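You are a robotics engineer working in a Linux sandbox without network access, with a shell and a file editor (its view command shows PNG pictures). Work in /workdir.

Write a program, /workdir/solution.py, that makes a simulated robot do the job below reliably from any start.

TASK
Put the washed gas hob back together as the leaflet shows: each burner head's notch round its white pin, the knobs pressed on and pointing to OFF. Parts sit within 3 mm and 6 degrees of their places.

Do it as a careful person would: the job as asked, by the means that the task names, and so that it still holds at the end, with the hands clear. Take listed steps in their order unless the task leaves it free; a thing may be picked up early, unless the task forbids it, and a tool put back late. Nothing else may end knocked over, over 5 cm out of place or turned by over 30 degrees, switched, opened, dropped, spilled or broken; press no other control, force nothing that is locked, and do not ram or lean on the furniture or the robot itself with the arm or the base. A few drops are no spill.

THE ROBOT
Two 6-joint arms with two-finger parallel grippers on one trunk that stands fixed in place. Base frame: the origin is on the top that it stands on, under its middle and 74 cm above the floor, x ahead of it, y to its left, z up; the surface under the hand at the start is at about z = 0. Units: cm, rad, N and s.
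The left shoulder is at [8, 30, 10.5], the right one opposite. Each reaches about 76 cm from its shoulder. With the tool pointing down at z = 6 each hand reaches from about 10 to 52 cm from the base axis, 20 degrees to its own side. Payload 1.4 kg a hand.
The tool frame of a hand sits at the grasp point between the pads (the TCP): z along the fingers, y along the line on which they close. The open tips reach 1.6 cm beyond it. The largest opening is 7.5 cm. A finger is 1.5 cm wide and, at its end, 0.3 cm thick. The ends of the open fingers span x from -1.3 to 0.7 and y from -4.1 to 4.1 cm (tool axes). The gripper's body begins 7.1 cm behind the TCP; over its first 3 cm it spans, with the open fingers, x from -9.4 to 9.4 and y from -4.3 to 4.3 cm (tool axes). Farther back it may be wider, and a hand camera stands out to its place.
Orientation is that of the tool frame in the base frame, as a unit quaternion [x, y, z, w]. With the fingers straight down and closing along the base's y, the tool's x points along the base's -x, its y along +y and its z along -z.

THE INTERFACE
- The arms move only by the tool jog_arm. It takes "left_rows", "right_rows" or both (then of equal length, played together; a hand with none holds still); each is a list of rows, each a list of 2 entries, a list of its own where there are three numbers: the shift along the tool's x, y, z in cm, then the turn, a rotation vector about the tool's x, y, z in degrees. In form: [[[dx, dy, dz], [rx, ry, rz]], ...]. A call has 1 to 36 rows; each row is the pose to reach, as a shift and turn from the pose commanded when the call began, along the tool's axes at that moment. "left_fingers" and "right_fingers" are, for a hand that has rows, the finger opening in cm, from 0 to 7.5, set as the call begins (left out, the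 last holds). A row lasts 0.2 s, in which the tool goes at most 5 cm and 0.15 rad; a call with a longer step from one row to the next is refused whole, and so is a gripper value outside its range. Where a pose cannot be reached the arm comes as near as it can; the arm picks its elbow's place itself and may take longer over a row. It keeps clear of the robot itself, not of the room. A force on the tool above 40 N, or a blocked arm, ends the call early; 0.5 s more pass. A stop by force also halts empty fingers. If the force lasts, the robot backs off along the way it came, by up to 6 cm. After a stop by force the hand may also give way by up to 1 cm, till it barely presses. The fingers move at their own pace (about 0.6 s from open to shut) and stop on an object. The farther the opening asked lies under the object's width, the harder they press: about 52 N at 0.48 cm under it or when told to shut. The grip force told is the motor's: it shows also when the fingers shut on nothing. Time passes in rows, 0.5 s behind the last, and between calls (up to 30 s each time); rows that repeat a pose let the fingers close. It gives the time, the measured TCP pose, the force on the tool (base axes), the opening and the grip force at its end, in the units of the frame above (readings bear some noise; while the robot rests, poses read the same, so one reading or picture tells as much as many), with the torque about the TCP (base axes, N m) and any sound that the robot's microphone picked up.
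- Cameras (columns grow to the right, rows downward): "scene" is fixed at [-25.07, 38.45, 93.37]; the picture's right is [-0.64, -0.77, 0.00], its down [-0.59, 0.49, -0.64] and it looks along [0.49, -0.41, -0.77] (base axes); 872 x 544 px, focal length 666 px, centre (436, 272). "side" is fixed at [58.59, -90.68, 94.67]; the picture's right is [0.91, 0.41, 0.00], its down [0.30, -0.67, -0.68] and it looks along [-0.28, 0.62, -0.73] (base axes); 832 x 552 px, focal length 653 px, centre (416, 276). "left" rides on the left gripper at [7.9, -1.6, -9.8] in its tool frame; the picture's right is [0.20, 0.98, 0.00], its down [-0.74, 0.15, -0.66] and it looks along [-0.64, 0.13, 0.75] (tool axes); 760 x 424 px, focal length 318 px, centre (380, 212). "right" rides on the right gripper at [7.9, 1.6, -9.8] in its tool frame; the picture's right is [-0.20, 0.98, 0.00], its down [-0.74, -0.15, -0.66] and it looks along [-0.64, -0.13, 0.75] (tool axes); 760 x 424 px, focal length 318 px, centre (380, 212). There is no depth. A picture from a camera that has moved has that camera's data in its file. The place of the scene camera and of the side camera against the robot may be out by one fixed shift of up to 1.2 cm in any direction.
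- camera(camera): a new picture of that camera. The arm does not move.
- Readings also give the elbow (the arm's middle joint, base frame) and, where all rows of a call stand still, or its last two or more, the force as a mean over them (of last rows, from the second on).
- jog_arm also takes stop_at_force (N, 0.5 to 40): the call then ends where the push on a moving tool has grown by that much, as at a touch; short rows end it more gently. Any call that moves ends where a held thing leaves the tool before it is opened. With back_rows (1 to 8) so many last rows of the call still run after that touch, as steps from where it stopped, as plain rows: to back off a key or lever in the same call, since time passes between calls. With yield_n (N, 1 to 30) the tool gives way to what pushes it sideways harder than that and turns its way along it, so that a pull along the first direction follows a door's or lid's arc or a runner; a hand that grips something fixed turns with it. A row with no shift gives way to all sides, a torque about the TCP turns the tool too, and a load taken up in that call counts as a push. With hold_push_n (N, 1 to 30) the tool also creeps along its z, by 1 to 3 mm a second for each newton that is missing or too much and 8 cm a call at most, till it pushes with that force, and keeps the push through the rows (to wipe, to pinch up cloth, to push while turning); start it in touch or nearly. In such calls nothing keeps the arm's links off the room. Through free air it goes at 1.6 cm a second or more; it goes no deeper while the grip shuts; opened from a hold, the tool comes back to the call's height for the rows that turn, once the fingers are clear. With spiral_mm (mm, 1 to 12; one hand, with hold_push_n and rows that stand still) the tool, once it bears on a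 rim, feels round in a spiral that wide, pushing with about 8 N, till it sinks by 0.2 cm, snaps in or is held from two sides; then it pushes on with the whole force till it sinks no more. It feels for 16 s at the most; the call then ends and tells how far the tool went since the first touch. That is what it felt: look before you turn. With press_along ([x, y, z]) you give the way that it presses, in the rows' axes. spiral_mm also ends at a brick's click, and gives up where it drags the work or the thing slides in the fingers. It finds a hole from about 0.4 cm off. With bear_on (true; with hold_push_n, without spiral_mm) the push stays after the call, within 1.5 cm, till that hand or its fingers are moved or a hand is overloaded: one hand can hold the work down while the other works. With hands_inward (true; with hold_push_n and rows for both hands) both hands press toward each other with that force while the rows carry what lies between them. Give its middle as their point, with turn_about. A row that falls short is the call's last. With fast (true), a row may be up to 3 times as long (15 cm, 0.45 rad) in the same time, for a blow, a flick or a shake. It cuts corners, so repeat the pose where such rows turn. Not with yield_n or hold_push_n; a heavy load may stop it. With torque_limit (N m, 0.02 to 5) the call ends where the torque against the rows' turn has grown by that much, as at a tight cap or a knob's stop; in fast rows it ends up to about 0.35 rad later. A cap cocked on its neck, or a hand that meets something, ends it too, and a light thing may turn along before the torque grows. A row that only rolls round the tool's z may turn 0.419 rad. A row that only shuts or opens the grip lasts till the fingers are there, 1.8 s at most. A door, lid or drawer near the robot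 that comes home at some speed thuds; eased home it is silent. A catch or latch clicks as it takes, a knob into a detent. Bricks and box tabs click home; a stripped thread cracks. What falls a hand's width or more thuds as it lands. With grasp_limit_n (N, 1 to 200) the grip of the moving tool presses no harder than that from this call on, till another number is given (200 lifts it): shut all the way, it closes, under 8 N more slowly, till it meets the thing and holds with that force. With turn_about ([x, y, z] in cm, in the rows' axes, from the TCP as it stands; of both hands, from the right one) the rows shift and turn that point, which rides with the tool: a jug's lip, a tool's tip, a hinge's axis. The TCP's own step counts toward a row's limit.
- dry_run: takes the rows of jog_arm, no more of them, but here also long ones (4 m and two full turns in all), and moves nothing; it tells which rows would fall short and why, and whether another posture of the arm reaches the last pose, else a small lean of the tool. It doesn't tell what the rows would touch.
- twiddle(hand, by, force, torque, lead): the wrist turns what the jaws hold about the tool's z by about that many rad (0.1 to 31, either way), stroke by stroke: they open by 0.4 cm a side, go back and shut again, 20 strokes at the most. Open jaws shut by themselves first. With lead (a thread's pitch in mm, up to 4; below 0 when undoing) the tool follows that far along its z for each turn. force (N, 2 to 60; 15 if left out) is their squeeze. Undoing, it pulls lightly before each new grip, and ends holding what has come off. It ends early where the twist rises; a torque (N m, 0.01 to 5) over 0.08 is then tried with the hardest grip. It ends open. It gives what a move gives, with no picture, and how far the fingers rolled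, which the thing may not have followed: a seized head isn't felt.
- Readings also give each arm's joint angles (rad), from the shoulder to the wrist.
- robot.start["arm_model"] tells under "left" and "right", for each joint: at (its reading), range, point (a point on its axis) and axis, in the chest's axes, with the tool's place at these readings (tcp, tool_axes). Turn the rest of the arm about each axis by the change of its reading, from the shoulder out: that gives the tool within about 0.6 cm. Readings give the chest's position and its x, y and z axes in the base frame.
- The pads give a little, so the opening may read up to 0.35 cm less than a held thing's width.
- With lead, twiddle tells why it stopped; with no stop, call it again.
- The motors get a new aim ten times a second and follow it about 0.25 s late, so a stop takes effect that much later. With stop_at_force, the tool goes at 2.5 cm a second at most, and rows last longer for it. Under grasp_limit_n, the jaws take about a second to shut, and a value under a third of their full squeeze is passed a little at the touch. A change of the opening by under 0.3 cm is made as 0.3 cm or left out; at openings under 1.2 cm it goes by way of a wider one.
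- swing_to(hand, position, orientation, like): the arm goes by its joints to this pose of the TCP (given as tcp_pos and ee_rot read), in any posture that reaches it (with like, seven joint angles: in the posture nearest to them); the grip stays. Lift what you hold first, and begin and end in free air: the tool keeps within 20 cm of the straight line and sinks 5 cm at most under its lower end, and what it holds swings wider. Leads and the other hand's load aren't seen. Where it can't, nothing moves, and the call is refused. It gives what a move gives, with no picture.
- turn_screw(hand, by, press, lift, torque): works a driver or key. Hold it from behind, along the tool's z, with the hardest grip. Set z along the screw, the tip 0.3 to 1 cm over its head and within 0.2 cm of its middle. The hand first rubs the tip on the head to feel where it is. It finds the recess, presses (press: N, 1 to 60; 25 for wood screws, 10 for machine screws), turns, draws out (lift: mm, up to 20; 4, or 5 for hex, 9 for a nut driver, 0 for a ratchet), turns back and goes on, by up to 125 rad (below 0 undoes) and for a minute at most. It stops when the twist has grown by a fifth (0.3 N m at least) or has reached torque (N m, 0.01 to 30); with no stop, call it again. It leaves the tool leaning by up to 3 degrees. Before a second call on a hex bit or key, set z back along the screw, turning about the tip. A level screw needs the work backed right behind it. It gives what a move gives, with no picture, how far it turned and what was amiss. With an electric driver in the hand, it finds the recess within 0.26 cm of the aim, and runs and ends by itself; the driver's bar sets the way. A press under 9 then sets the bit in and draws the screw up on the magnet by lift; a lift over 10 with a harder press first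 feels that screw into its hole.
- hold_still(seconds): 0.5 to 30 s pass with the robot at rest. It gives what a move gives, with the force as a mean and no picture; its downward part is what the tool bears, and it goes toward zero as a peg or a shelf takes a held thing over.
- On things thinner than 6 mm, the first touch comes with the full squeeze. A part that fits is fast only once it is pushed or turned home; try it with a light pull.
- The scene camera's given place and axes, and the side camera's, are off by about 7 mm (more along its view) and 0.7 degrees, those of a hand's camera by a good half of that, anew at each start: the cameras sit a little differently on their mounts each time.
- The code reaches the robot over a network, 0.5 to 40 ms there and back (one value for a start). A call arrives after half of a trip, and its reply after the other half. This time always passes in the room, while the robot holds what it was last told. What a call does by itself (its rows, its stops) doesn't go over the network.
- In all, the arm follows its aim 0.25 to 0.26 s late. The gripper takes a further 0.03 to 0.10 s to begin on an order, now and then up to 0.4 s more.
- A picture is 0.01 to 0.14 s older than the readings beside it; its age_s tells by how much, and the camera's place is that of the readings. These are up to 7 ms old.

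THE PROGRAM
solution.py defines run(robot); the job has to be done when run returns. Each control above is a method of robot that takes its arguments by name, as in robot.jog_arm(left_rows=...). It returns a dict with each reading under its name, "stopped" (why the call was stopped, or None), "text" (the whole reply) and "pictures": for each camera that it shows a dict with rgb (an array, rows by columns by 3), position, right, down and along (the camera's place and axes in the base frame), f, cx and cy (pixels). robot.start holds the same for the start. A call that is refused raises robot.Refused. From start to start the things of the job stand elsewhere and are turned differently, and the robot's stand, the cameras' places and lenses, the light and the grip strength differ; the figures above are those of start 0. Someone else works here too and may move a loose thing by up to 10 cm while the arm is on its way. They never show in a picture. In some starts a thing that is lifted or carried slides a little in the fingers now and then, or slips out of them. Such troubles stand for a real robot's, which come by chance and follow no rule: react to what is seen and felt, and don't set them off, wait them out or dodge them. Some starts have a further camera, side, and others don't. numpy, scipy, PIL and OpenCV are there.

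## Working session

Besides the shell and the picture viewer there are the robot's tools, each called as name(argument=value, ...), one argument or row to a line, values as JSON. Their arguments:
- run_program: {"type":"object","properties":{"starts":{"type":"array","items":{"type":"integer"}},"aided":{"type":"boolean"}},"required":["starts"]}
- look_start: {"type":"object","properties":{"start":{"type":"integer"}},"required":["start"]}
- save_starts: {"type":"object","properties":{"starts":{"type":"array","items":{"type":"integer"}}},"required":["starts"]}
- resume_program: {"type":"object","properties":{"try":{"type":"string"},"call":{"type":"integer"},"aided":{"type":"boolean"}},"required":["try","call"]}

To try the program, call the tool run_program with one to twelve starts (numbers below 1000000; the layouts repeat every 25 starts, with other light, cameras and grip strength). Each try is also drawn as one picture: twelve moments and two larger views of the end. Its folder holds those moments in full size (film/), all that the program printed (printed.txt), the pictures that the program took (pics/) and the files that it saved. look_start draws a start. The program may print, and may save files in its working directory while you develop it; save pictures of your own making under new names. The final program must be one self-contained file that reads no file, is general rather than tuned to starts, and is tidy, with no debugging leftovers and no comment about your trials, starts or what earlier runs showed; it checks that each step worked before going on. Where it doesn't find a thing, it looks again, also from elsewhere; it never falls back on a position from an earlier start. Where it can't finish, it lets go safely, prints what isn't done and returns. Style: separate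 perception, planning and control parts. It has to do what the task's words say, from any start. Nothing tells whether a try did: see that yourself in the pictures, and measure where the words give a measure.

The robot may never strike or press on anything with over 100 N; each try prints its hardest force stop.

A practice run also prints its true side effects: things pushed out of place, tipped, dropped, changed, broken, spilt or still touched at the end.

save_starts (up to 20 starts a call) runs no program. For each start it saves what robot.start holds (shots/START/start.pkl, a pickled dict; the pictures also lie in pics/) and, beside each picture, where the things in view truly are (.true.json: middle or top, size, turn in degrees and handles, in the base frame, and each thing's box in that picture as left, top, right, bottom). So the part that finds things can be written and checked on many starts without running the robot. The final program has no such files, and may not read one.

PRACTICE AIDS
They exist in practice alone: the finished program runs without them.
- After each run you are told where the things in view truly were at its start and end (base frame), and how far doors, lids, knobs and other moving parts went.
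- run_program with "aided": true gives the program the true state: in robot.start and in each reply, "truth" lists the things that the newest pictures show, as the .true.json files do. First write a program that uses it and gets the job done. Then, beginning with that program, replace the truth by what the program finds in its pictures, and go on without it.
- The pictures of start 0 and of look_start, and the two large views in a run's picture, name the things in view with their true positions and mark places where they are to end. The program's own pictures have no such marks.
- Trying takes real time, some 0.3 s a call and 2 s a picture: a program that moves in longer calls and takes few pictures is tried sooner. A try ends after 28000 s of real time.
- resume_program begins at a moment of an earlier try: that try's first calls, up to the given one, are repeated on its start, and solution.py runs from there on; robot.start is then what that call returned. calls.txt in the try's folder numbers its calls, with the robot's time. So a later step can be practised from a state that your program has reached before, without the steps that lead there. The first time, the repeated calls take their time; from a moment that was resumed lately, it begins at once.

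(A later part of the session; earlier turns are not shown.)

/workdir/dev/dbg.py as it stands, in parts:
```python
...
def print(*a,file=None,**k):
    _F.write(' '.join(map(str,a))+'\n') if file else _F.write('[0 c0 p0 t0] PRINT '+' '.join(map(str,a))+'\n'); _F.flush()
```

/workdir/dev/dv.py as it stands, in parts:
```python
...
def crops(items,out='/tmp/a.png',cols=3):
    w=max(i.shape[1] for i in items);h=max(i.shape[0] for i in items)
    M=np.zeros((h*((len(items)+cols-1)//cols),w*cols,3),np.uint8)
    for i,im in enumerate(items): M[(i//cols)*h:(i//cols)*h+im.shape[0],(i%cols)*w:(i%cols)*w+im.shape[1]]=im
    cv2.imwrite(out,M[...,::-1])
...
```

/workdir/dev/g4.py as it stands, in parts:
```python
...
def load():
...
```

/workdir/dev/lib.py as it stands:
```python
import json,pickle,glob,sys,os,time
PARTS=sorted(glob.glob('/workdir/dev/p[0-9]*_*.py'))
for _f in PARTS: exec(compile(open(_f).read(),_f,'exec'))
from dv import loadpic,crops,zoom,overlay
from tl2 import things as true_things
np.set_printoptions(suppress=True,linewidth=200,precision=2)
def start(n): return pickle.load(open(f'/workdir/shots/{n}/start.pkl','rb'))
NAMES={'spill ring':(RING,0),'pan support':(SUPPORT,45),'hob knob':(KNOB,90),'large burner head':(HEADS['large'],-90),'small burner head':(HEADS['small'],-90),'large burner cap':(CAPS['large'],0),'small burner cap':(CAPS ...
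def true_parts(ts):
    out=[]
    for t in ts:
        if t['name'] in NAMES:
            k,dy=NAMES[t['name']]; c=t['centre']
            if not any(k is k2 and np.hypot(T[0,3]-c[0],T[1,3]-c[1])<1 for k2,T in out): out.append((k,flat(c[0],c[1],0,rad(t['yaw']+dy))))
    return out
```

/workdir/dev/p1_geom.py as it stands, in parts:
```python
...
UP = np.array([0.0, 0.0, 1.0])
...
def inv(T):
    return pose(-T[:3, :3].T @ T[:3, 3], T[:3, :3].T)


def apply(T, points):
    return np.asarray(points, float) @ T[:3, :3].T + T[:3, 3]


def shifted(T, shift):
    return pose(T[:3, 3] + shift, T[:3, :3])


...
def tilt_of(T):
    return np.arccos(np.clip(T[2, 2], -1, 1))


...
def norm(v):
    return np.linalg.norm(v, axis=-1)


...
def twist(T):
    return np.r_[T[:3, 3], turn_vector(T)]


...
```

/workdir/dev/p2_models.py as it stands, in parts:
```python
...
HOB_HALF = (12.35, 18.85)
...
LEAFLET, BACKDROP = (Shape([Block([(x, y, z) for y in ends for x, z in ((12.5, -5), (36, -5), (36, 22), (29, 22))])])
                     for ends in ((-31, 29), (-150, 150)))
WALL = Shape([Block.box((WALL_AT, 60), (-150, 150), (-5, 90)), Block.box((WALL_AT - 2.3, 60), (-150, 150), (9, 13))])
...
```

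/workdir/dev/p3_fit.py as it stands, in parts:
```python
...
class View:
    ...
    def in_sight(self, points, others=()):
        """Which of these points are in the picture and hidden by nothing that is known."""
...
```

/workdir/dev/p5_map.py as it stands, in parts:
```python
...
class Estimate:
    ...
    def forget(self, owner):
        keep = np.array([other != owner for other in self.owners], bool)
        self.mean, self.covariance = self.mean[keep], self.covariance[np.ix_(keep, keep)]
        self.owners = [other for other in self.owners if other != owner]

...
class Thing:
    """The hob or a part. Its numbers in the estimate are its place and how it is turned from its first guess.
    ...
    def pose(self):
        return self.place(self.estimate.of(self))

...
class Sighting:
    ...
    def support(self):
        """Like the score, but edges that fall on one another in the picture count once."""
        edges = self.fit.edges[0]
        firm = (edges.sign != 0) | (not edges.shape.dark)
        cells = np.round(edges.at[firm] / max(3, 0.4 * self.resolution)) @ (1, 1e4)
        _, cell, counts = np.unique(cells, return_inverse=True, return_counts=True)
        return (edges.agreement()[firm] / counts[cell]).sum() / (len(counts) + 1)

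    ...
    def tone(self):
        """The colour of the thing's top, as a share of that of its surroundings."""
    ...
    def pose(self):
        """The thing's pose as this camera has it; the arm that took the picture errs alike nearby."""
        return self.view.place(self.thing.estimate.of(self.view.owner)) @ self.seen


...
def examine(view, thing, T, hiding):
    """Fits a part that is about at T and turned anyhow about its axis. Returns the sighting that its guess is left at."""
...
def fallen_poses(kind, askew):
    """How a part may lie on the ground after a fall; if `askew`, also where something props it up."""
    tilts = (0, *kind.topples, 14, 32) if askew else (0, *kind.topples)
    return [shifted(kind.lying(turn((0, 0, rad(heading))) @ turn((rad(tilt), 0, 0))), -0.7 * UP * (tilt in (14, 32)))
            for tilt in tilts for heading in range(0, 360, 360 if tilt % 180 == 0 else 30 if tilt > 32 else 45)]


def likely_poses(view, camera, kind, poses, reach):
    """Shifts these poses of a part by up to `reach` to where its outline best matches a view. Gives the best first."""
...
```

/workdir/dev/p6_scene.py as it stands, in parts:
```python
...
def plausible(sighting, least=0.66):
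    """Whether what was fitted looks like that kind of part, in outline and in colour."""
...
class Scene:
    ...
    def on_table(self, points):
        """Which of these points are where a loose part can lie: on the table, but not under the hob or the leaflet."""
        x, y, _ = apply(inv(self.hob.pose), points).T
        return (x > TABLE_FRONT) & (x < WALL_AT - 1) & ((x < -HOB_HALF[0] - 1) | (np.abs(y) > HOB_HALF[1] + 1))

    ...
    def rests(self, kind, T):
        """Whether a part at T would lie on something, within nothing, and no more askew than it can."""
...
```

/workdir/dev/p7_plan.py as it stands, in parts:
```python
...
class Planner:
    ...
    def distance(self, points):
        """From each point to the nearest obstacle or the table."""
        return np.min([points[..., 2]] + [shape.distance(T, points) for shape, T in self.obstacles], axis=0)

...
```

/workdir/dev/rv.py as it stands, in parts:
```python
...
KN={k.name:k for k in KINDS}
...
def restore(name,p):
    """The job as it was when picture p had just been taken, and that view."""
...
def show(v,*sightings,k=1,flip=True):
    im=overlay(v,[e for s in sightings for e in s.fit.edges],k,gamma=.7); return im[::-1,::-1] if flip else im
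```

```bash
cd /workdir/dev; for s in 0 3 7 12; do echo == $s; W=190 ./tr 021_start$s 'TOPPLED|LOCATED|RESULT|righting|MISHAP|STOPPED|Error|SOUND|upright' 1 45; done
```

```text
== 0
[79 c47 p16 t62] NOT TOPPLED large burner head Cannot choose from an empty sequence
[151 c84 p22 t124] TOPPLED knob 90 4.5 [([48.7, 4.4, 1.5], 0), ([15.8, -49.4, 1.3], 126)]
[186 c90 p24 t149] LOCATED knob [49.41  4.37  0.04] tilt 0 [([48.7, 4.4, 1.5], 0), ([15.8, -49.4, 1.3], 126)]
[197 c93 p25 t158] LOCATED knob [ 16.16 -50.52   2.33] tilt 127 [([48.7, 4.4, 1.5], 0), ([15.8, -49.4, 1.3], 126)]
[197 c93 p25 t158] set upright knob
[197 c93 p25 t158]   righting left inf None
[198 c93 p25 t158]   righting right 13.0 leans -20 45 final 62 z 1.7
[252 c116 p30 t206] LOCATED knob [ 27.63 -55.98   2.4 ] tilt 125 [([48.7, 4.4, 1.5], 0), ([27.1, -56.7, 1.3], 126)]
[252 c116 p30 t206] set upright knob
[252 c116 p30 t206]   righting left inf None
[253 c116 p30 t206]   righting right 14.8 leans -5 45 final 75 z 1.9
[298 c139 p35 t249] LOCATED knob [ 26.89 -55.54   2.36] tilt 125 [([48.7, 4.4, 1.5], 0), ([26.4, -56.2, 1.3], 126)]
[298 c139 p35 t249] set upright knob
[298 c139 p35 t249]   righting left inf None
[299 c139 p35 t249]   righting right 17.4 leans -5 45 final 75 z 1.9
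[344 c162 p40 t293] LOCATED knob [ 27.48 -55.59   2.4 ] tilt 125 [([48.7, 4.4, 1.5], 0), ([26.7, -56.4, 1.3], 126)]
[344 c162 p40 t293] set upright knob
[344 c162 p40 t293]   righting left inf None
[345 c162 p40 t293]   righting right 19.0 leans -10 45 final 70 z 1.8
[395 c185 p45 t336] LOCATED knob [ 27.15 -55.9    2.41] tilt 125 [([48.7, 4.4, 1.5], 0), ([26.4, -56.7, 1.3], 126)]
[395 c185 p45 t336] set upright knob
[395 c185 p45 t336]   righting left inf None
[396 c185 p45 t336]   righting right 21.5 leans -5 45 final 75 z 1.9
[436 c205 p49 t369] RESULT knob 5 [([48.7, 4.4, 1.5], 0), ([26.2, -56.5, 1.3], 126)]
[478 c233 p57 t418] NOT TOPPLED small burner cap Cannot choose from an empty sequence
[548 c272 p64 t488] TOPPLED large burner cap 90 4.5 [([25.1, 24.2, 2.9], 90)]
[574 c286 p68 t511] LOCATED large burner cap [26.86 24.45  2.64] tilt 90 [([25.1, 24.2, 2.9], 90)]
[574 c286 p68 t511] set upright large burner cap
[575 c286 p68 t511]   righting left 4.8 leans 45 -45 final 0 z 0.3
[576 c286 p68 t511]   righting right 8.0 leans 45 -35 final 10 z 0.4
[610 c309 p73 t548] LOCATED large burner cap [35.16 36.09 -0.02] tilt 0 [([34.1, 36.2, 0.8], 0)]
[610 c309 p73 t548] RESULT large burner cap 1 [([34.1, 36.2, 0.8], 0)]
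[662 c338 p79 t594] TOPPLED small burner head 90 3 [([15.7, -48.7, 2.2], 90)]
[733 c344 p81 t632] LOCATED small burner head [ 17.33 -50.35   2.3 ] tilt 91 [([15.7, -48.7, 2.2], 90)]
[733 c344 p81 t632] set upright small burner head
[734 c344 p81 t632]   righting left inf None
[734 c344 p81 t632]   righting right 6.7 leans 40 -50 final 1 z 0.5
[848 c367 p86 t717] LOCATED small burner head [ 13.65 -49.     0.47] tilt 35 [([12.4, -49.3, 1.4], 36)]
[848 c367 p86 t717] set upright small burner head
[849 c367 p86 t717]   righting left inf None
[849 c367 p86 t717]   righting right 1.2 leans -0 35 final 0 z 0.2
[915 c390 p91 t775] LOCATED small burner head [16.98 -0.23 -0.  ] tilt 0 [([15.9, -0.1, 1.3], 0)]
[915 c390 p91 t775] RESULT small burner head 2 [([15.9, -0.1, 1.3], 0)]
== 3
[132 c76 p22 t112] TOPPLED small burner cap 90 3 [([23.9, 8.9, 2.3], 90)]
[138 c79 p23 t117] LOCATED small burner cap [23.95  9.32  2.14] tilt 90 [([23.9, 8.9, 2.3], 90)]
[138 c79 p23 t117] set upright small burner cap
[139 c79 p23 t117]   righting left 5.2 leans 45 -45 final 0 z 0.3
[139 c79 p23 t117]   righting right 4.7 leans 45 -45 final 0 z 0.3
[186 c105 p28 t164] LOCATED small burner cap [ 13.82 -57.42  -0.01] tilt 0 [([14.1, -57.5, 0.8], 0)]
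[186 c105 p28 t164] RESULT small burner cap 1 [([14.1, -57.5, 0.8], 0)]
[230 c132 p34 t209] TOPPLED knob 90 4.5 [([8.4, -2.7, 1.5], 0), ([7.3, -43.4, 1.5], 0)]
[247 c138 p36 t220] LOCATED knob [ 7.83 -2.67  0.02] tilt 0 [([8.4, -2.7, 1.5], 0), ([7.3, -43.4, 1.5], 0)]
[260 c142 p37 t232] LOCATED knob [  6.86 -43.21   0.02] tilt 0 [([8.4, -2.7, 1.5], 0), ([7.3, -43.4, 1.5], 0)]
[272 c147 p38 t245] MISHAP in watch the knob isn't where it was
[272 c147 p38 t245] LOCATED knob [  6.87 -43.22   0.02] tilt 0 [([8.4, -2.7, 1.5], 0), ([7.3, -43.4, 1.5], 0)]
[272 c147 p38 t245] RESULT knob 3 [([8.4, -2.7, 1.5], 0), ([7.3, -43.4, 1.5], 0)]
[325 c181 p45 t306] TOPPLED small burner head 90 4.5 [([17.2, 7.3, 1.4], 36)]
[364 c187 p47 t323] LOCATED small burner head [16.63  6.75  0.38] tilt 36 [([17.2, 7.3, 1.4], 36)]
[364 c187 p47 t323] set upright small burner head
[365 c187 p47 t323]   righting left 1.1 leans 10 -25 final 1 z 0.2
[366 c187 p47 t323]   righting right 1.9 leans 5 40 final 1 z 0.2
[441 c215 p53 t384] LOCATED small burner head [26.19  8.91  0.03] tilt 0 [([26.7, 8.7, 1.3], 0)]
[441 c215 p53 t384] RESULT small burner head 1 [([26.7, 8.7, 1.3], 0)]
[487 c238 p59 t436] NOT TOPPLED large burner cap Cannot choose from an empty sequence
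[545 c253 p61 t469] MISHAP in watch the large burner head isn't where it was
[545 c253 p61 t469] NOT TOPPLED large burner head the large burner head isn't where it was
== 7
[97 c57 p16 t82] TOPPLED large burner cap 90 4.5 [([14.9, 3.5, 2.9], 90)]
[110 c63 p18 t91] LOCATED large burner cap [14.64  4.23  3.  ] tilt 91 [([14.9, 3.5, 2.9], 90)]
[110 c63 p18 t91] set upright large burner cap
[114 c63 p18 t91]   righting left 7.9 leans -15 45 final 31 z 1.1
[114 c63 p18 t91]   righting right 4.8 leans 45 -45 final 1 z 0.3
[159 c88 p23 t136] LOCATED large burner cap [ 17.25 -57.79   0.03] tilt 0 [([17.7, -57.7, 0.8], 0)]
[159 c88 p23 t136] RESULT large burner cap 1 [([17.7, -57.7, 0.8], 0)]
[208 c112 p28 t177] TOPPLED small burner head 90 4.5 [([15.5, 9.8, 2.2], 90)]
[612 c165 p46 t437] MISHAP in watch the small burner head isn't where it was
[1175 c228 p67 t835] MISHAP in watch the small burner head isn't where it was
[1458 c281 p85 t1062] MISHAP in watch the small burner head isn't where it was
    p=j.locate(kind); say('LOCATED',kind.name,p.pose[:3,3],'tilt %.0f'%np.degrees(tilt_of(p.pose)),tru(j,kind))
    if s.t>CAP: raise RuntimeError('cap')
RuntimeError: cap
    if s.t>CAP: raise RuntimeError('cap')
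RuntimeError: cap
== 12
[138 c88 p25 t123] TOPPLED small burner cap 90 4.5 [([20.3, 12.0, 2.3], 90)]
[150 c94 p27 t133] LOCATED small burner cap [21.11 12.21  2.17] tilt 90 [([20.3, 12.0, 2.3], 90)]
[150 c94 p27 t133] set upright small burner cap
[152 c94 p27 t133]   righting left 5.0 leans 45 -45 final 0 z 0.3
[153 c94 p27 t133]   righting right 5.4 leans 45 -45 final 0 z 0.3
[198 c120 p32 t175] LOCATED small burner cap [13.39 61.36  0.08] tilt 0 [([13.2, 61.1, 0.8], 0)]
[198 c120 p32 t175] RESULT small burner cap 2 [([13.2, 61.1, 0.8], 0)]
[252 c152 p39 t224] TOPPLED small burner head 90 4.5 [([30.0, -55.3, 2.2], 90)]
[252 c152 p39 t224] MISHAP in locate what looked like a small burner head is out of reach
[308 c158 p41 t254] LOCATED small burner head [ 30.08 -56.69   2.28] tilt 90 [([30.0, -55.3, 2.2], 90)]
[308 c158 p41 t254] set upright small burner head
[314 c158 p41 t254]   righting left inf None
[314 c158 p41 t254]   righting right 6.4 leans 25 -45 final 20 z 0.4
[427 c184 p47 t343] LOCATED small burner head [ 20.41 -51.35   0.45] tilt 36 [([21.5, -51.4, 1.4], 36)]
[427 c184 p47 t343] set upright small burner head
[437 c184 p47 t343]   righting left inf None
[438 c184 p47 t343]   righting right 1.0 leans -10 25 final 1 z 0.2
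[513 c210 p53 t405] LOCATED small burner head [ 14.11 -57.18   0.03] tilt 0 [([14.6, -57.1, 1.3], 0)]
[513 c210 p53 t405] RESULT small burner head 3 [([14.6, -57.1, 1.3], 0)]
[584 c238 p59 t470] TOPPLED knob 90 3 [([13.6, 1.9, 1.7], 90), ([40.4, -46.5, 1.5], 0)]
[706 c256 p65 t554] LOCATED knob [ 40.02 -46.71  -0.  ] tilt 0 [([13.6, 1.9, 1.7], 90), ([40.4, -46.5, 1.5], 0)]
[723 c259 p66 t565] LOCATED knob [14.22  3.29  1.72] tilt 89 [([13.6, 1.9, 1.7], 90), ([40.4, -46.5, 1.5], 0)]
[723 c259 p66 t565] set upright knob
[726 c259 p66 t565]   righting left 9.6 leans -10 45 final 34 z 1.1
[727 c259 p66 t565]   righting right 6.0 leans 40 -45 final 4 z 0.6
[772 c288 p73 t618] LOCATED knob [19.42  8.98  0.  ] tilt 0 [([19.3, 9.0, 1.5], 0), ([40.4, -46.5, 1.5], 0)]
[787 c293 p74 t633] MISHAP in watch the knob isn't where it was
[787 c293 p74 t633] LOCATED knob [ 40.03 -46.72  -0.  ] tilt 0 [([19.3, 9.0, 1.5], 0), ([40.4, -46.5, 1.5], 0)]
[800 c296 p75 t641] MISHAP in watch the knob isn't where it was
[800 c296 p75 t641] RESULT knob 5 [([19.3, 9.0, 1.5], 0), ([40.4, -46.5, 1.5], 0)]
[834 c312 p80 t670] NOT TOPPLED large burner head Cannot choose from an empty sequence
[891 c342 p86 t734] NOT TOPPLED large burner cap the large burner cap can't be put there as it is held
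```

```bash
cd /workdir/dev; W=230 ./tr 021_start7 . 1 200 | sed -n '/TOPPLED small burner head/,$p' | head -24; echo; W=200 ./tr 021_start12 . 1 300 | tail -22; echo;  W=230 ./tr 021_start3 . 1 300 | tail -8
```

```text
[208 c112 p28 t177] TOPPLED small burner head 90 4.5 [([15.5, 9.8, 2.2], 90)]
[236 c115 p29 t187] comb right sri(41,-54)0.81 sri(37,2)0.79 she(40,43)0.56 sca(26,60)0.62 psu(30,-73)0.79 psu(33,21)0.72 kkn(24,-34)0.78 lhe(22,-17)0.83 sca(22,-5)0.83 kkn(6,14)0.77 lca*(47,39)0.42 lca(17,-58)0.95 she*(32,30)0.41
[247 c118 p30 t210]     hob None
[271 c118 p30 t210] comb right sri(41,-54)0.81 sri(37,2)0.79 she(40,43)0.56 sca(26,60)0.62 psu(30,-73)0.79 psu(33,21)0.72 kkn(24,-34)0.78 lhe(22,-17)0.83 sca(22,-5)0.83 kkn(6,14)0.77 lca*(47,39)0.42 lca(17,-58)0.95 she*(32,30)0.41
[288 c121 p31 t231] comb right sri(41,-54)0.81 sri(37,2)0.79 she(40,43)0.56 sca(26,60)0.62 psu(30,-73)0.79 psu(33,21)0.72 kkn(24,-34)0.78 lhe(22,-17)0.83 sca(22,-5)0.83 kkn(6,14)0.77 lca*(47,39)0.42 lca(17,-58)0.95 she*(32,30)0.41
[292 c124 p32 t239]     hob None
[307 c124 p32 t239] comb right sri(41,-54)0.81 sri(37,2)0.79 she(40,43)0.56 sca(26,60)0.62 psu(30,-73)0.79 psu(33,21)0.72 kkn(24,-34)0.78 lhe(22,-17)0.83 sca(22,-5)0.83 kkn(6,14)0.77 lca*(47,39)0.42 lca(17,-58)0.95 she*(32,30)0.41
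[313 c127 p33 t253]     hob None
[345 c127 p33 t253] comb right sri(41,-54)0.81 sri(37,2)0.79 she(40,43)0.56 sca(26,60)0.62 psu(30,-73)0.79 psu(33,21)0.72 kkn(24,-34)0.78 lhe(22,-17)0.83 sca(22,-5)0.83 kkn(6,14)0.77 lca*(47,39)0.42 lca(17,-58)0.95 she*(32,30)0.41
[365 c130 p34 t285] comb scene sri(41,-54)0.81 sri(37,2)0.79 sca(26,60)0.62 psu(30,-73)0.79 psu(33,21)0.72 kkn(24,-34)0.78 lhe(22,-17)0.83 sca(22,-5)0.83 kkn(6,14)0.77 lca*(47,39)0.42 lca(17,-58)0.95 she*(32,30)0.41 she*(26,20)0.6
[372 c131 p35 t285] comb side sri(41,-54)0.81 sri(37,2)0.79 sca(26,60)0.62 psu(30,-73)0.79 psu(33,21)0.72 kkn(24,-34)0.78 lhe(22,-17)0.83 sca(22,-5)0.83 kkn(6,14)0.77 lca*(47,39)0.42 lca(17,-58)0.95 she*(32,30)0.41 she*(26,20)0.65
[380 c135 p36 t301]     hob None
[400 c135 p36 t301] comb right sri(41,-54)0.81 sri(37,2)0.79 sca(26,60)0.62 psu(30,-73)0.79 psu(33,21)0.72 kkn(24,-34)0.78 lhe(22,-17)0.83 sca(22,-5)0.83 kkn(6,14)0.77 lca*(47,39)0.42 lca(17,-58)0.95 she*(32,30)0.41 she*(26,20)0.6
[409 c138 p37 t320]     hob None
[419 c138 p37 t320] comb right sri(41,-54)0.81 sri(37,2)0.79 sca(26,60)0.62 psu(30,-73)0.79 psu(33,21)0.72 kkn(24,-34)0.78 lhe(22,-17)0.83 sca(22,-5)0.83 kkn(6,14)0.77 lca*(47,39)0.42 lca(17,-58)0.95 she*(32,30)0.41 she*(26,20)0.6
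[442 c141 p38 t330] comb right sri(41,-54)0.81 sri(37,2)0.79 sca(26,60)0.62 psu(30,-73)0.79 psu(33,21)0.72 kkn(24,-34)0.78 lhe(22,-17)0.83 sca(22,-5)0.83 kkn(6,14)0.77 lca*(47,39)0.42 lca(17,-58)0.95 she*(32,30)0.41 she*(26,20)0.6
[452 c144 p39 t344]     hob None
[472 c144 p39 t344] comb right sri(41,-54)0.81 sri(37,2)0.79 sca(26,60)0.62 psu(30,-73)0.79 psu(33,21)0.72 kkn(24,-34)0.78 lhe(22,-17)0.83 sca(22,-5)0.83 kkn(6,14)0.77 lca*(47,39)0.42 lca(17,-58)0.95 she*(32,30)0.41 she*(26,20)0.6
[486 c147 p40 t366]     hob None
[494 c147 p40 t366] comb right sri(41,-54)0.81 sri(37,2)0.79 sca(26,60)0.62 psu(30,-73)0.79 psu(33,21)0.72 kkn(24,-34)0.78 lhe(22,-17)0.83 sca(22,-5)0.83 kkn(6,14)0.77 lca*(47,39)0.42 lca(17,-58)0.95 she*(32,30)0.41 she*(26,20)0.6
[501 c150 p41 t378]     hob None
[508 c150 p41 t378] comb right sri(41,-54)0.81 sri(37,2)0.79 sca(26,60)0.62 psu(30,-73)0.79 psu(33,21)0.72 kkn(24,-34)0.78 lhe(22,-17)0.83 sca(22,-5)0.83 kkn(6,14)0.77 lca*(47,39)0.42 lca(17,-58)0.95 she*(32,30)0.41 she*(26,20)0.6
[516 c153 p42 t390]     hob None
[525 c153 p42 t390] comb right sri(41,-54)0.81 sri(37,2)0.79 sca(26,60)0.62 psu(30,-73)0.79 psu(33,21)0.72 kkn(24,-34)0.78 lhe(22,-17)0.83 sca(22,-5)0.83 kkn(6,14)0.77 lca*(47,39)0.42 lca(17,-58)0.95 she*(32,30)0.41 she*(26,20)0.6

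[872 c327 p82 t710]   watch large burner cap sc 0.95 n 87 sur 0.7 dbt 3.04 (14.43 -8.80 0.03 | -0.2 0.2 -0.0) in tool (-1.29 -0.66 9.99 | 
[872 c327 p82 t710] pick right cost 0.6 lean 25 at [0.28 0.   1.99] open 6.7
[878 c332 p83 t719]   watch large burner cap sc 0.95 n 78 sur 0.8 dbt 0.23 (14.54 -8.65 0.03 | 0.0 0.0 -0.0) in tool (-2.68 0.12 5.35 | -
[882 c335 p84 t725]   watch large burner cap sc 0.95 n 77 sur 0.6 dbt 0.17 (14.55 -8.66 0.03 | -0.1 0.0 -0.0) in tool (-1.58 0.03 3.37 | -
[885 c338 p85 t729]   watch large burner cap sc 0.95 n 75 sur 0.5 dbt 0.15 (14.56 -8.66 0.04 | -0.1 0.1 -0.0) in tool (-0.54 0.00 1.78 | -
[890 c342 p86 t734]   held vs plan (0.02 -0.01 0.16 | 0.2 -0.0 -0.3) width 5.67
[891 c342 p86 t734] NOT TOPPLED large burner cap the large burner cap can't be put there as it is held
[891 c342 p86 t734] RECOVER right large burner cap w 5.67 at [14.61 -8.58  5.52]
[892 c342 p86 t734] put down 181 [[14.  0.]]
[898 c345 p87 t740]   bear down 1
[913 c352 p87 t757] RECOVER right None w 6.67 at [ 14.46 -48.32   5.6 ]
[0 c0 p0 t0] PRINT Not done: the large burner's spill ring isn't in its place.
[0 c0 p0 t0] PRINT Not done: the small burner's spill ring isn't in its place.
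[0 c0 p0 t0] PRINT Not done: the large burner head isn't in its place.
[0 c0 p0 t0] PRINT Not done: the small burner head isn't in its place.
[0 c0 p0 t0] PRINT Not done: the large burner cap isn't in its place.
[0 c0 p0 t0] PRINT Not done: the small burner cap isn't in its place.
[0 c0 p0 t0] PRINT Not done: the large burner's pan support isn't in its place.
[0 c0 p0 t0] PRINT Not done: the small burner's pan support isn't in its place.
[0 c0 p0 t0] PRINT Not done: the left knob isn't in its place.
[0 c0 p0 t0] PRINT Not done: the right knob isn't in its place.
[915 c355 p87 t761] end rss 343 cpu 288

[0 c0 p0 t0] PRINT Not done: the small burner head isn't in its place.
[0 c0 p0 t0] PRINT Not done: the large burner cap isn't in its place.
[0 c0 p0 t0] PRINT Not done: the small burner cap isn't in its place.
[0 c0 p0 t0] PRINT Not done: the large burner's pan support isn't in its place.
[0 c0 p0 t0] PRINT Not done: the small burner's pan support isn't in its place.
[0 c0 p0 t0] PRINT Not done: the left knob isn't in its place.
[0 c0 p0 t0] PRINT Not done: the right knob isn't in its place.
[563 c255 p61 t500] end rss 329 cpu 143
```

```bash
cd /workdir/dev; grep -B8 -A3 STOPPED ../runs/021_start12/trace.txt | cut -c1-200 | head -30; grep -n -i "stop" ../runs/021_start12/calls.txt | head -5 | cut -c1-300; echo; grep -v PRINT ../runs/021_start3/trace.txt | tail -14 | cut -c1-260; ./py rv.py 021_start7 raw 28 29 31 34 && echo ok
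```

```text
[153 c94 p27 t133] engage left [-0.26  0.24 -0.03  3.03 -0.26  2.21] [ 1.32  0.1  -0.35  0.01 -0.  ]
[158 c97 p28 t139]   watch small burner cap sc 0.94 n 85 sur 1.4 dbt 0.21 (21.00 12.05 2.31 | 69.7 -68.5 -68.6) in tool (2.07 -0.26 4.07 | -
[163 c100 p29 t145]   watch small burner cap sc 0.93 n 77 sur 1.0 dbt 0.17 (20.95 12.07 2.33 | 69.7 -68.4 -68.6) in tool (-0.69 -0.07 1.21 | 
[169 c104 p30 t149]     measure sc 0.90 n 61 sur 0.9 dbt 0.15 (-0.07 -0.09 0.06 | -0.3 0.4 0.0)
[169 c104 p30 t149]   held vs plan (-0.03 0.08 0.12 | -0.2 0.5 0.2) width 4.46
[190 c114 p31 t168]     hob None
[192 c114 p31 t168] comb left sri(55,-46)0.74 lhe(21,27)0.76 lca(34,63)0.58 kkn(56,50)0.57 kkn(24,-36)0.80 kkn(41,-46)0.74 sri(35,5)0.76 lca(15,-9)0.75 she(25,-55)0.79 psu(44,-67)0.86 psu(38,27)0.82 s
[192 c114 p31 t168] engage left [-0.24  0.19  0.06  3.03 -0.33  2.22] [ 1.35  0.08 -0.36  0.01 -0.  ]
[194 c115 p31 t172] STOPPED jog_arm stopped in row 8 (left hand): the force on the tool passed its limit at 40 N (the readings are from after the stop); the commanded pose is now the measured one
[194 c116 p31 t172] MISHAP in play the left arm was stopped (stopped in row 8 (left hand): the force on the tool passed its limit at 40 N (the readings are from after the stop); the commanded pose is 
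[194 c116 p31 t172] RECOVER left None w 7.45 at [12.76 58.39  7.88]
[194 c116 p31 t172] engage left [-0.24  0.19  0.06  3.03 -0.33  2.22] [ 1.35  0.08 -0.36  0.01 -0.  ]

[481 c238 p59 t436]   held vs plan (-0.17 -0.01 0.03 | 0.0 0.2 0.1) width 5.7
[487 c238 p59 t436] NOT TOPPLED large burner cap Cannot choose from an empty sequence
[487 c238 p59 t436] RECOVER right large burner cap w 5.7 at [ 21.99 -66.89   5.38]
[487 c238 p59 t436] put down 181 [[ 26. -60.]]
[496 c241 p60 t445]     measure sc 0.93 n 47 sur 0.1 dbt 0.15 (-0.01 0.00 0.01 | -0.0 0.3 -0.0)
[496 c241 p60 t445]   bear down 1
[514 c250 p60 t466] engage left [ 0.43  1.17 -0.25  3.99 -1.    3.36] [ 0.98  0.17 -0.26  0.01 -0.01]
[518 c253 p61 t469]     hob None
[545 c253 p61 t469] comb left sri(51,10)0.78 sri(31,-49)0.82 psu(50,-68)0.75 psu(27,27)0.79 kkn(7,-43)0.67 sca(14,-57)0.96 kkn(8,-3)0.67 she*(24,33)0.50 she*(40,18)0.50 she(26,9)0.86 lca(17,-48)1.00 lhe(43,25)0.80
[545 c253 p61 t469] MISHAP in watch the large burner head isn't where it was
[545 c253 p61 t469] NOT TOPPLED large burner head the large burner head isn't where it was
[545 c253 p61 t469] RECOVER left None w 7.5 at [38.79 26.96  8.98]
[545 c253 p61 t469] RECOVER left None w 7.5 at [38.79 26.96  8.98]
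[563 c255 p61 t500] end rss 329 cpu 143
ok
```

View /tmp/a.png

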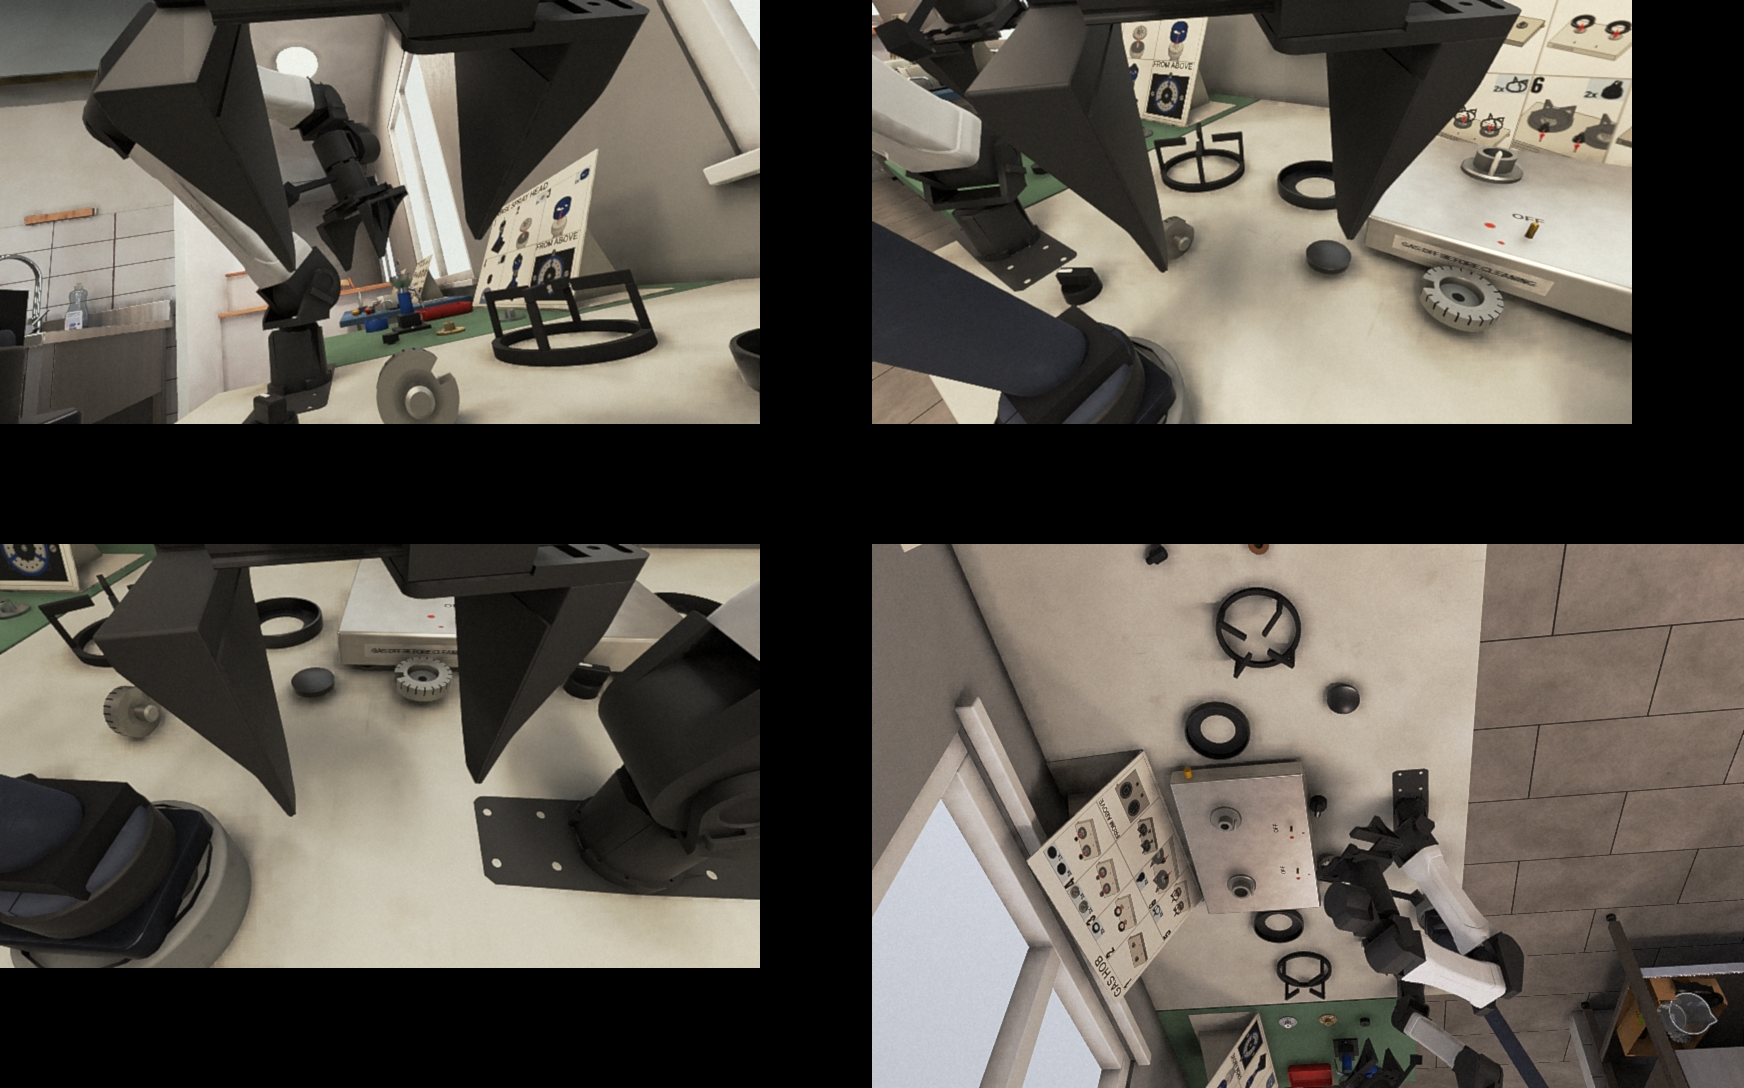

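```bash
cd /workdir/dev; cat > /tmp/q2.py <<'E'
from rv import *
j,v=restore(sys.argv[1],int(sys.argv[2])); sc=j.scene; kind=KN[sys.argv[3]]; sc.fallen={kind}
print([(t['centre'],t['tilt']) for t in j.truth if kind.name in t['name']], pickle.load(open(f'/workdir/runs/{sys.argv[1]}/log.pkl','rb'))[1][int(sys.argv[2])-1]['state']['lost'])
camera,hiding=sc.camera(v),sc.hiding(v)
near=np.array(eval(sys.argv[4]))
spots = np.array([(x, y, z) for x in range(-20, 21, 5) for y in range(-20, 21, 5) for z in (0, 5, 7.5) if np.hypot(x, y) < 23]) + (*near[:2], 0)
outside = (np.abs(apply(inv(sc.hob.pose), spots)[:, :2]) - HOB_HALF).max(1)
usable = np.where(spots[:, 2] > 0, outside < 1, sc.on_table(spots)|(abs(outside)<=1)) & v.in_sight(apply(inv(camera), spots + UP))
P = [shifted(T, spot) for spot, askew in zip(spots[usable], outside[usable] < 2 * kind.radius) for T in fallen_poses(kind, askew)]
t=time.time(); L=likely_poses(v,camera,kind,P,3.6); print(len(P),len(L),time.time()-t)
S=[]
tr=np.array([t['centre'] for t in j.truth if kind.name in t['name']][0])
print('near truth ranks',[(i,round(np.degrees(tilt_of(T)))) for i,T in enumerate(L) if norm((T[:3,3]-tr)[:2])<3][:12])
for T in L[:6]+[T for T in L if norm((T[:3,3]-tr)[:2])<3][:5]:
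    part=Thing(sc.estimate,kind,astray=True); t=time.time(); s=examine(v,part,T,hiding); 
    print(T[:3,3],'%.0f'%np.degrees(tilt_of(T)),'->',s.pose[:3,3],'%.0f'%np.degrees(tilt_of(s.pose)),'sc %.2f sup %.2f shown %.2f'%(s.score,s.support(),s.shown),s.tone(),plausible(s,0.6),sc.rests(kind,s.pose),'res %.0f'%s.resolution); S.append(s)
    sc.estimate.forget(part)
crops([show(v,*S[:7],k=2)],cols=1)
E
./py /tmp/q2.py 021_start7 31 'small burner head' 16,8
```

```text
[([15.5, 9.8, 2.2], 90)] ('small burner head', array([14.03,  4.87,  0.  ]))
970 658 1.5863747596740723
near truth ranks [(3, 90), (9, 90), (30, 37), (47, 37), (60, 90), (74, 37), (75, 37), (84, 37), (97, 90), (99, 37), (112, 37), (115, 90)]
[ 25.89 -12.69  -0.31] 32 -> [ 25.89 -12.69  -0.31] 32 sc 0.42 sup 0.46 shown 0.22 [0.72 0.66 0.65] False False res 9
[ 26.05 -12.77  -0.31] 32 -> [ 25.82 -12.56  -0.29] 35 sc 0.42 sup 0.48 shown 0.17 [0.7  0.68 0.66] False False res 9
[ 24.54 -12.5    0.45] 37 -> [ 23.24 -12.72   1.48] 30 sc 0.69 sup 0.58 shown 0.83 [1.   0.93 0.88] True True res 9
[14.71  8.36  2.3 ] 90 -> [15.09  8.78  2.02] 93 sc 0.74 sup 0.69 shown 0.57 [0.52 0.5  0.49] True False res 11
[ 24.72 -12.8    0.45] 37 -> [ 24.72 -12.8    0.45] 37 sc 0.55 sup 0.49 shown 0.62 [0.85 0.82 0.78] False False res 9
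[ 22.55 -15.03   0.45] 37 -> [ 23.05 -15.4    0.41] 39 sc 0.67 sup 0.64 shown 0.64 [0.5  0.47 0.46] True True res 9
[14.71  8.36  2.3 ] 90 -> [15.09  8.78  2.02] 93 sc 0.74 sup 0.69 shown 0.57 [0.52 0.5  0.49] True False res 11
[14.75  8.44  2.3 ] 90 -> [15.07  8.76  2.03] 93 sc 0.73 sup 0.67 shown 0.57 [0.52 0.5  0.49] True False res 11
[15.42 11.2   0.45] 37 -> [15.91 11.96 -0.04] 42 sc 0.66 sup 0.67 shown 0.31 [0.52 0.51 0.49] False True res 10
[14.47 11.32  0.45] 37 -> [13.91 10.58  0.68] 29 sc 0.32 sup 0.33 shown 0.70 [0.54 0.53 0.51] False True res 11
[14.53  8.17  2.3 ] 90 -> [15.01  8.7   2.09] 93 sc 0.72 sup 0.70 shown 0.62 [0.51 0.5  0.48] True False res 11
```

View /tmp/a.png

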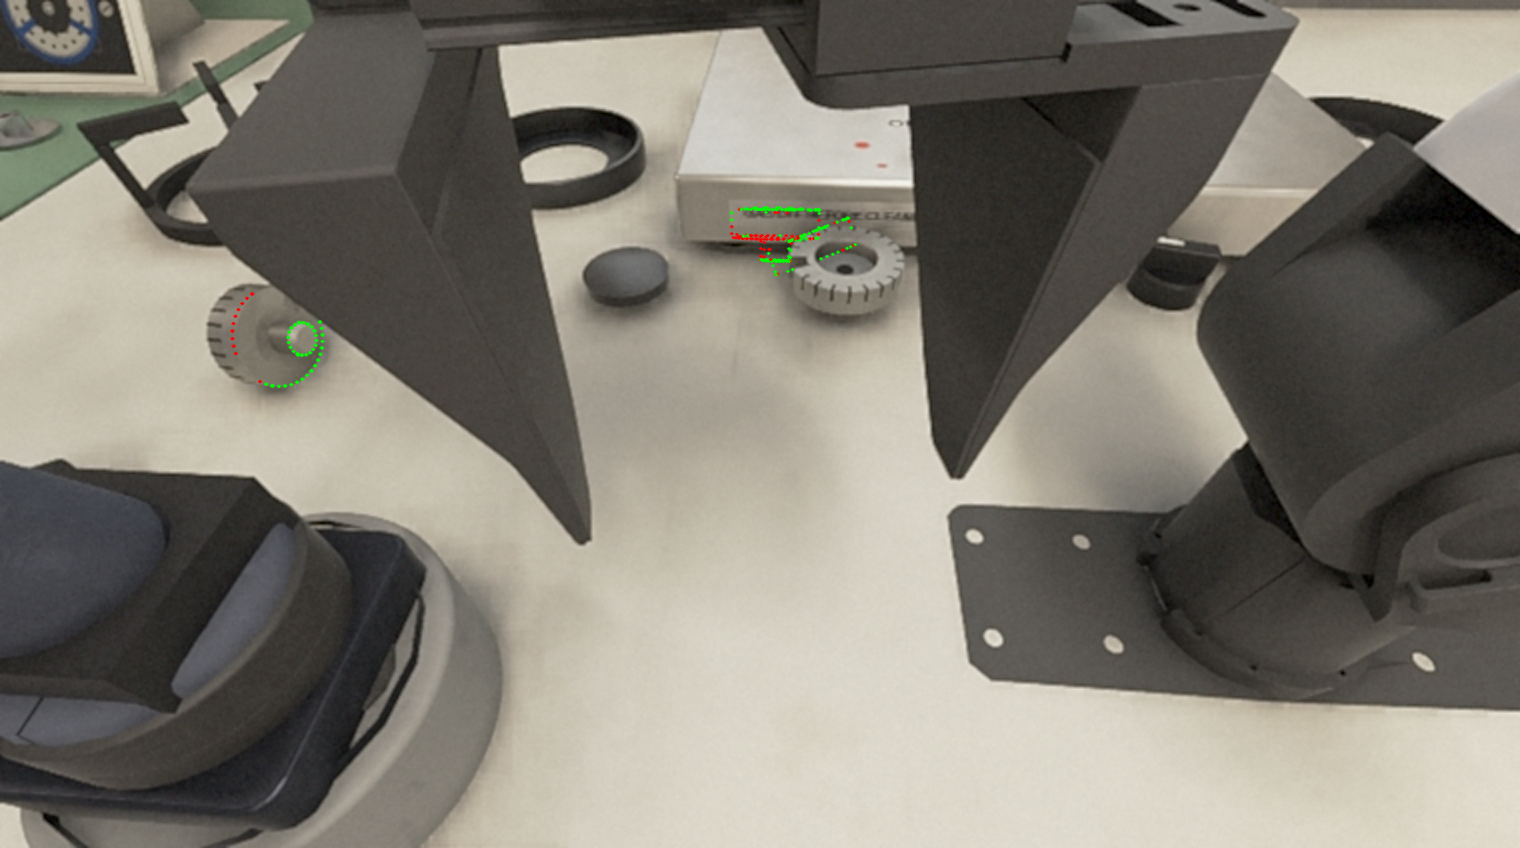

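```bash
cd /workdir/dev; cat >> /tmp/q2.py <<'E'
part=Thing(sc.estimate,kind,astray=True); s=examine(v,part,L[3],hiding); T=s.pose
points = apply(T, kind.shape.samples[:, :3])
print([(p.kind.name,p.pose[:3,3],round(p.shape.distance(p.pose,points).min(),2)) for p in sc.loose], points[:,2].min(), twist(sc.hob.pose),[shape.distance(sc.hob.pose, points).min() for shape in (LEAFLET, WALL)],apply(inv(sc.hob.pose), T[:3, 3]))
E
./py /tmp/q2.py 021_start7 31 'small burner head' 16,8 | tail -1
```

```text
[('spill ring', array([ 40.69, -53.62,   0.  ]), np.float64(56.38)), ('spill ring', array([37.25,  2.22,  0.  ]), np.float64(13.66)), ('small burner head', array([40.29, 43.27,  0.  ]), np.float64(29.57)), ('small burner cap', array([25.74, 59.64,  0.  ]), np.float64(45.73)), ('pan support', array([ 30.29, -72.61,   0.  ]), np.float64(55.71)), ('pan support', array([33.4 , 20.97,  0.  ]), np.float64(11.45)), ('knob', array([ 24.39, -34.07,   0.  ]), np.float64(36.51)), ('large burner head', array([ 22.06, -16.74,   0.  ]), np.float64(22.38)), ('small burner cap', array([22.13, -5.14,  0.  ]), np.float64(11.52)), ('knob', array([ 5.93, 14.02,  0.  ]), np.float64(4.48)), ('large burner cap', array([47.03, 38.94,  2.62]), np.float64(35.36)), ('large burner cap', array([ 17.26, -57.74,   0.02]), np.float64(63.52)), ('small burner head', array([32.41, 29.98,  2.88]), np.float64(16.27)), ('small burner head', array([25.61, 20.41,  3.2 ]), np.float64(9.71)), ('small burner head', array([15.05,  8.95,  2.02]), np.float64(-0.17))] -0.40206917525129837 [ 37.86 -26.03   5.     0.    -0.    -0.  ] [np.float64(32.70947040989377), np.float64(53.50947040989377)] [-22.79  34.8   -2.93]
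```

```bash
cd /workdir/dev; sed -n '/TOPPLED small burner head/,$p' ../runs/021_start7/trace.txt | grep -E "comb|MISHAP|watch|NO PATH" | python3 -c "
import sys,re
last=''
for l in sys.stdin:
    if 'comb' in l:
        s=' '.join(re.findall(r'she\S+',l))
        if s!=last: print(l.split(']')[0],l.split()[5],s)
        last=s
    else: print(l[:120].strip())
" | head -50;  ./py rv.py 021_start7 raw 45 46 66 67 && echo ok
```

```text
[236 c115 p29 t187 right she(40,43)0.56 she*(32,30)0.41 she*(26,20)0.65
[271 c118 p30 t210 right she(40,43)0.56 she*(32,30)0.41 she*(26,20)0.65 she*(15,9)0.63
[288 c121 p31 t231 right she(40,43)0.56 she*(32,30)0.41 she*(26,20)0.65 she*(15,9)0.63 she*(23,-13)0.60
[307 c124 p32 t239 right she(40,43)0.56 she*(32,30)0.41 she*(26,20)0.65 she*(15,9)0.63 she*(23,-13)0.60 she*(15,12)0.47
[365 c130 p34 t285 scene she*(32,30)0.41 she*(26,20)0.65 she*(15,9)0.63 she*(23,-13)0.60 she*(15,12)0.47 she(39,44)0.56 she*(33,13)0.57
[372 c131 p35 t285 side she*(32,30)0.41 she*(26,20)0.65 she*(15,9)0.63 she*(23,-13)0.60 she*(15,12)0.47 she(39,44)0.56 she*(33,13)0.57 she*(34,-8)0.55
[508 c150 p41 t378 right she*(32,30)0.41 she*(26,20)0.65 she*(15,9)0.63 she*(23,-13)0.60 she*(15,12)0.47 she(39,44)0.56 she*(33,13)0.57 she*(34,-8)0.55 she*(-1,12)0.54
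[536 c156 p43 t403 right she*(32,30)0.41 she*(26,20)0.65 she*(15,9)0.63 she*(23,-13)0.60 she*(15,12)0.47 she(39,44)0.56 she*(33,13)0.57 she*(34,-8)0.55 she*(-1,12)0.54 she*(9,29)0.40
[612 c165 p46 t437 right she*(32,30)0.41 she*(15,9)0.63 she*(23,-13)0.60 she*(15,12)0.47 she(39,44)0.56 she*(33,13)0.57 she*(34,-8)0.55 she*(-1,12)0.54 she*(9,29)0.40 she*(37,29)0.48
[612 c165 p46 t437] MISHAP in watch the small burner head isn't where it was
[632 c168 p47 t469 right she*(32,30)0.41 she*(15,9)0.63 she*(23,-13)0.60 she*(15,12)0.47 she(39,44)0.56 she*(33,13)0.57 she*(34,-8)0.55 she*(-1,12)0.54 she*(9,29)0.40 she*(37,29)0.48 she*(28,45)0.53
[778 c194 p55 t576 scene she*(32,30)0.41 she*(15,9)0.63 she*(23,-13)0.60 she*(15,12)0.47 she*(33,13)0.57 she*(34,-8)0.55 she*(-1,12)0.54 she*(9,29)0.40 she*(37,29)0.48 she*(28,45)0.53 she(39,44)0.56
[895 c204 p59 t637 left she*(32,30)0.41 she*(15,9)0.63 she*(23,-13)0.60 she*(15,12)0.47 she*(33,13)0.57 she*(34,-8)0.55 she*(-1,12)0.54 she*(37,29)0.48 she*(28,45)0.53 she(39,44)0.56 she*(7,29)0.48
[1175 c228 p67 t835 left she*(32,30)0.41 she*(23,-13)0.60 she*(15,12)0.47 she*(33,13)0.57 she*(34,-8)0.55 she*(-1,12)0.54 she*(37,29)0.48 she*(28,45)0.53 she(39,44)0.56 she*(7,29)0.48
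[1175 c228 p67 t835] MISHAP in watch the small burner head isn't where it was
[1242 c241 p71 t905 left she*(32,30)0.41 she*(23,-13)0.60 she*(15,12)0.47 she*(33,13)0.57 she*(34,-8)0.55 she*(-1,12)0.54 she*(37,29)0.48 she*(28,45)0.53 she(39,44)0.56 she*(7,29)0.48 she*(21,-10)0.55
[1260 c247 p73 t926 scene she*(32,30)0.41 she*(23,-13)0.60 she*(15,12)0.47 she*(33,13)0.57 she*(34,-8)0.55 she*(-1,12)0.54 she*(37,29)0.48 she*(28,45)0.53 she(39,44)0.56 she*(7,29)0.48 she*(21,-10)0.55 she*(28,14)0.52 she*(25,21)0.53
[1266 c248 p74 t926 side she*(32,30)0.41 she*(23,-13)0.60 she*(15,12)0.47 she*(33,13)0.57 she*(34,-8)0.55 she*(-1,12)0.54 she*(37,29)0.48 she*(28,45)0.53 she(39,44)0.56 she*(7,29)0.48 she*(21,-10)0.55 she*(28,14)0.52 she*(25,21)0.53 she*(30,-8)0.57 she*(15,8)0.46
[1375 c269 p81 t1019 left she*(32,30)0.41 she*(23,-13)0.60 she*(15,12)0.47 she*(33,13)0.57 she*(34,-8)0.55 she*(-1,12)0.54 she*(37,29)0.48 she*(28,45)0.53 she(39,44)0.56 she*(7,29)0.48 she*(21,-10)0.55 she*(28,14)0.52 she*(25,21)0.53 she*(30,-8)0.57 she*(15,8)0.46 she*(30,-5)0.45
[1386 c272 p82 t1029 left she*(32,30)0.41 she*(23,-13)0.60 she*(15,12)0.47 she*(33,13)0.57 she*(34,-8)0.55 she*(-1,12)0.54 she*(37,29)0.48 she*(28,45)0.53 she(39,44)0.56 she*(7,29)0.48 she*(21,-10)0.55 she*(28,14)0.52 she*(25,21)0.53 she*(30,-8)0.57 she*(15,8)0.46 she*(30,-5)0.45 she*(29,5)0.50
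[1458 c281 p85 t1062 left she*(32,30)0.41 she*(23,-13)0.60 she*(15,12)0.47 she*(33,13)0.57 she*(34,-8)0.55 she*(-1,12)0.54 she*(37,29)0.48 she*(28,45)0.53 she(39,44)0.56 she*(7,29)0.48 she*(28,14)0.52 she*(25,21)0.53 she*(30,-8)0.57 she*(15,8)0.46 she*(30,-5)0.45 she*(29,5)0.50
[1458 c281 p85 t1062] MISHAP in watch the small burner head isn't where it was
[1484 c284 p86 t1094 left she*(32,30)0.41 she*(23,-13)0.60 she*(15,12)0.47 she*(33,13)0.57 she*(34,-8)0.55 she*(-1,12)0.54 she*(37,29)0.48 she*(28,45)0.53 she(39,44)0.56 she*(7,29)0.48 she*(28,14)0.52 she*(25,21)0.53 she*(30,-8)0.57 she*(15,8)0.46 she*(30,-5)0.45 she*(29,5)0.50 she*(40,-13)0.51
[1637 c299 p91 t1215 scene she*(32,30)0.41 she*(23,-13)0.60 she*(15,12)0.47 she*(33,13)0.57 she*(34,-8)0.55 she*(-1,12)0.54 she*(37,29)0.48 she*(28,45)0.53 she(39,44)0.56 she*(7,29)0.48 she*(28,14)0.52 she*(25,21)0.53 she*(30,-8)0.57 she*(15,8)0.46 she*(30,-5)0.45 she*(29,5)0.50 she*(40,-13)0.51 she*(41,-17)0.42 she*(40,-22)0.59
[1693 c306 p94 t1258 left she*(32,30)0.41 she*(23,-13)0.60 she*(15,12)0.47 she*(33,13)0.57 she*(34,-8)0.55 she*(-1,12)0.54 she*(37,29)0.48 she*(28,45)0.53 she(39,44)0.56 she*(7,29)0.48 she*(28,14)0.52 she*(25,21)0.53 she*(30,-8)0.57 she*(15,8)0.46 she*(30,-5)0.45 she*(29,5)0.50 she*(40,-13)0.51 she*(41,-17)0.42 she*(40,-22)0.59 she*(45,-12)0.52
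okTraceback (most recent call last):
  File "<string>", line 7, in <module>
    if s!=last: print(l.split(']')[0],l.split()[5],s)
                                      ~~~~~~~~~^^^
IndexError: list index out of range
```

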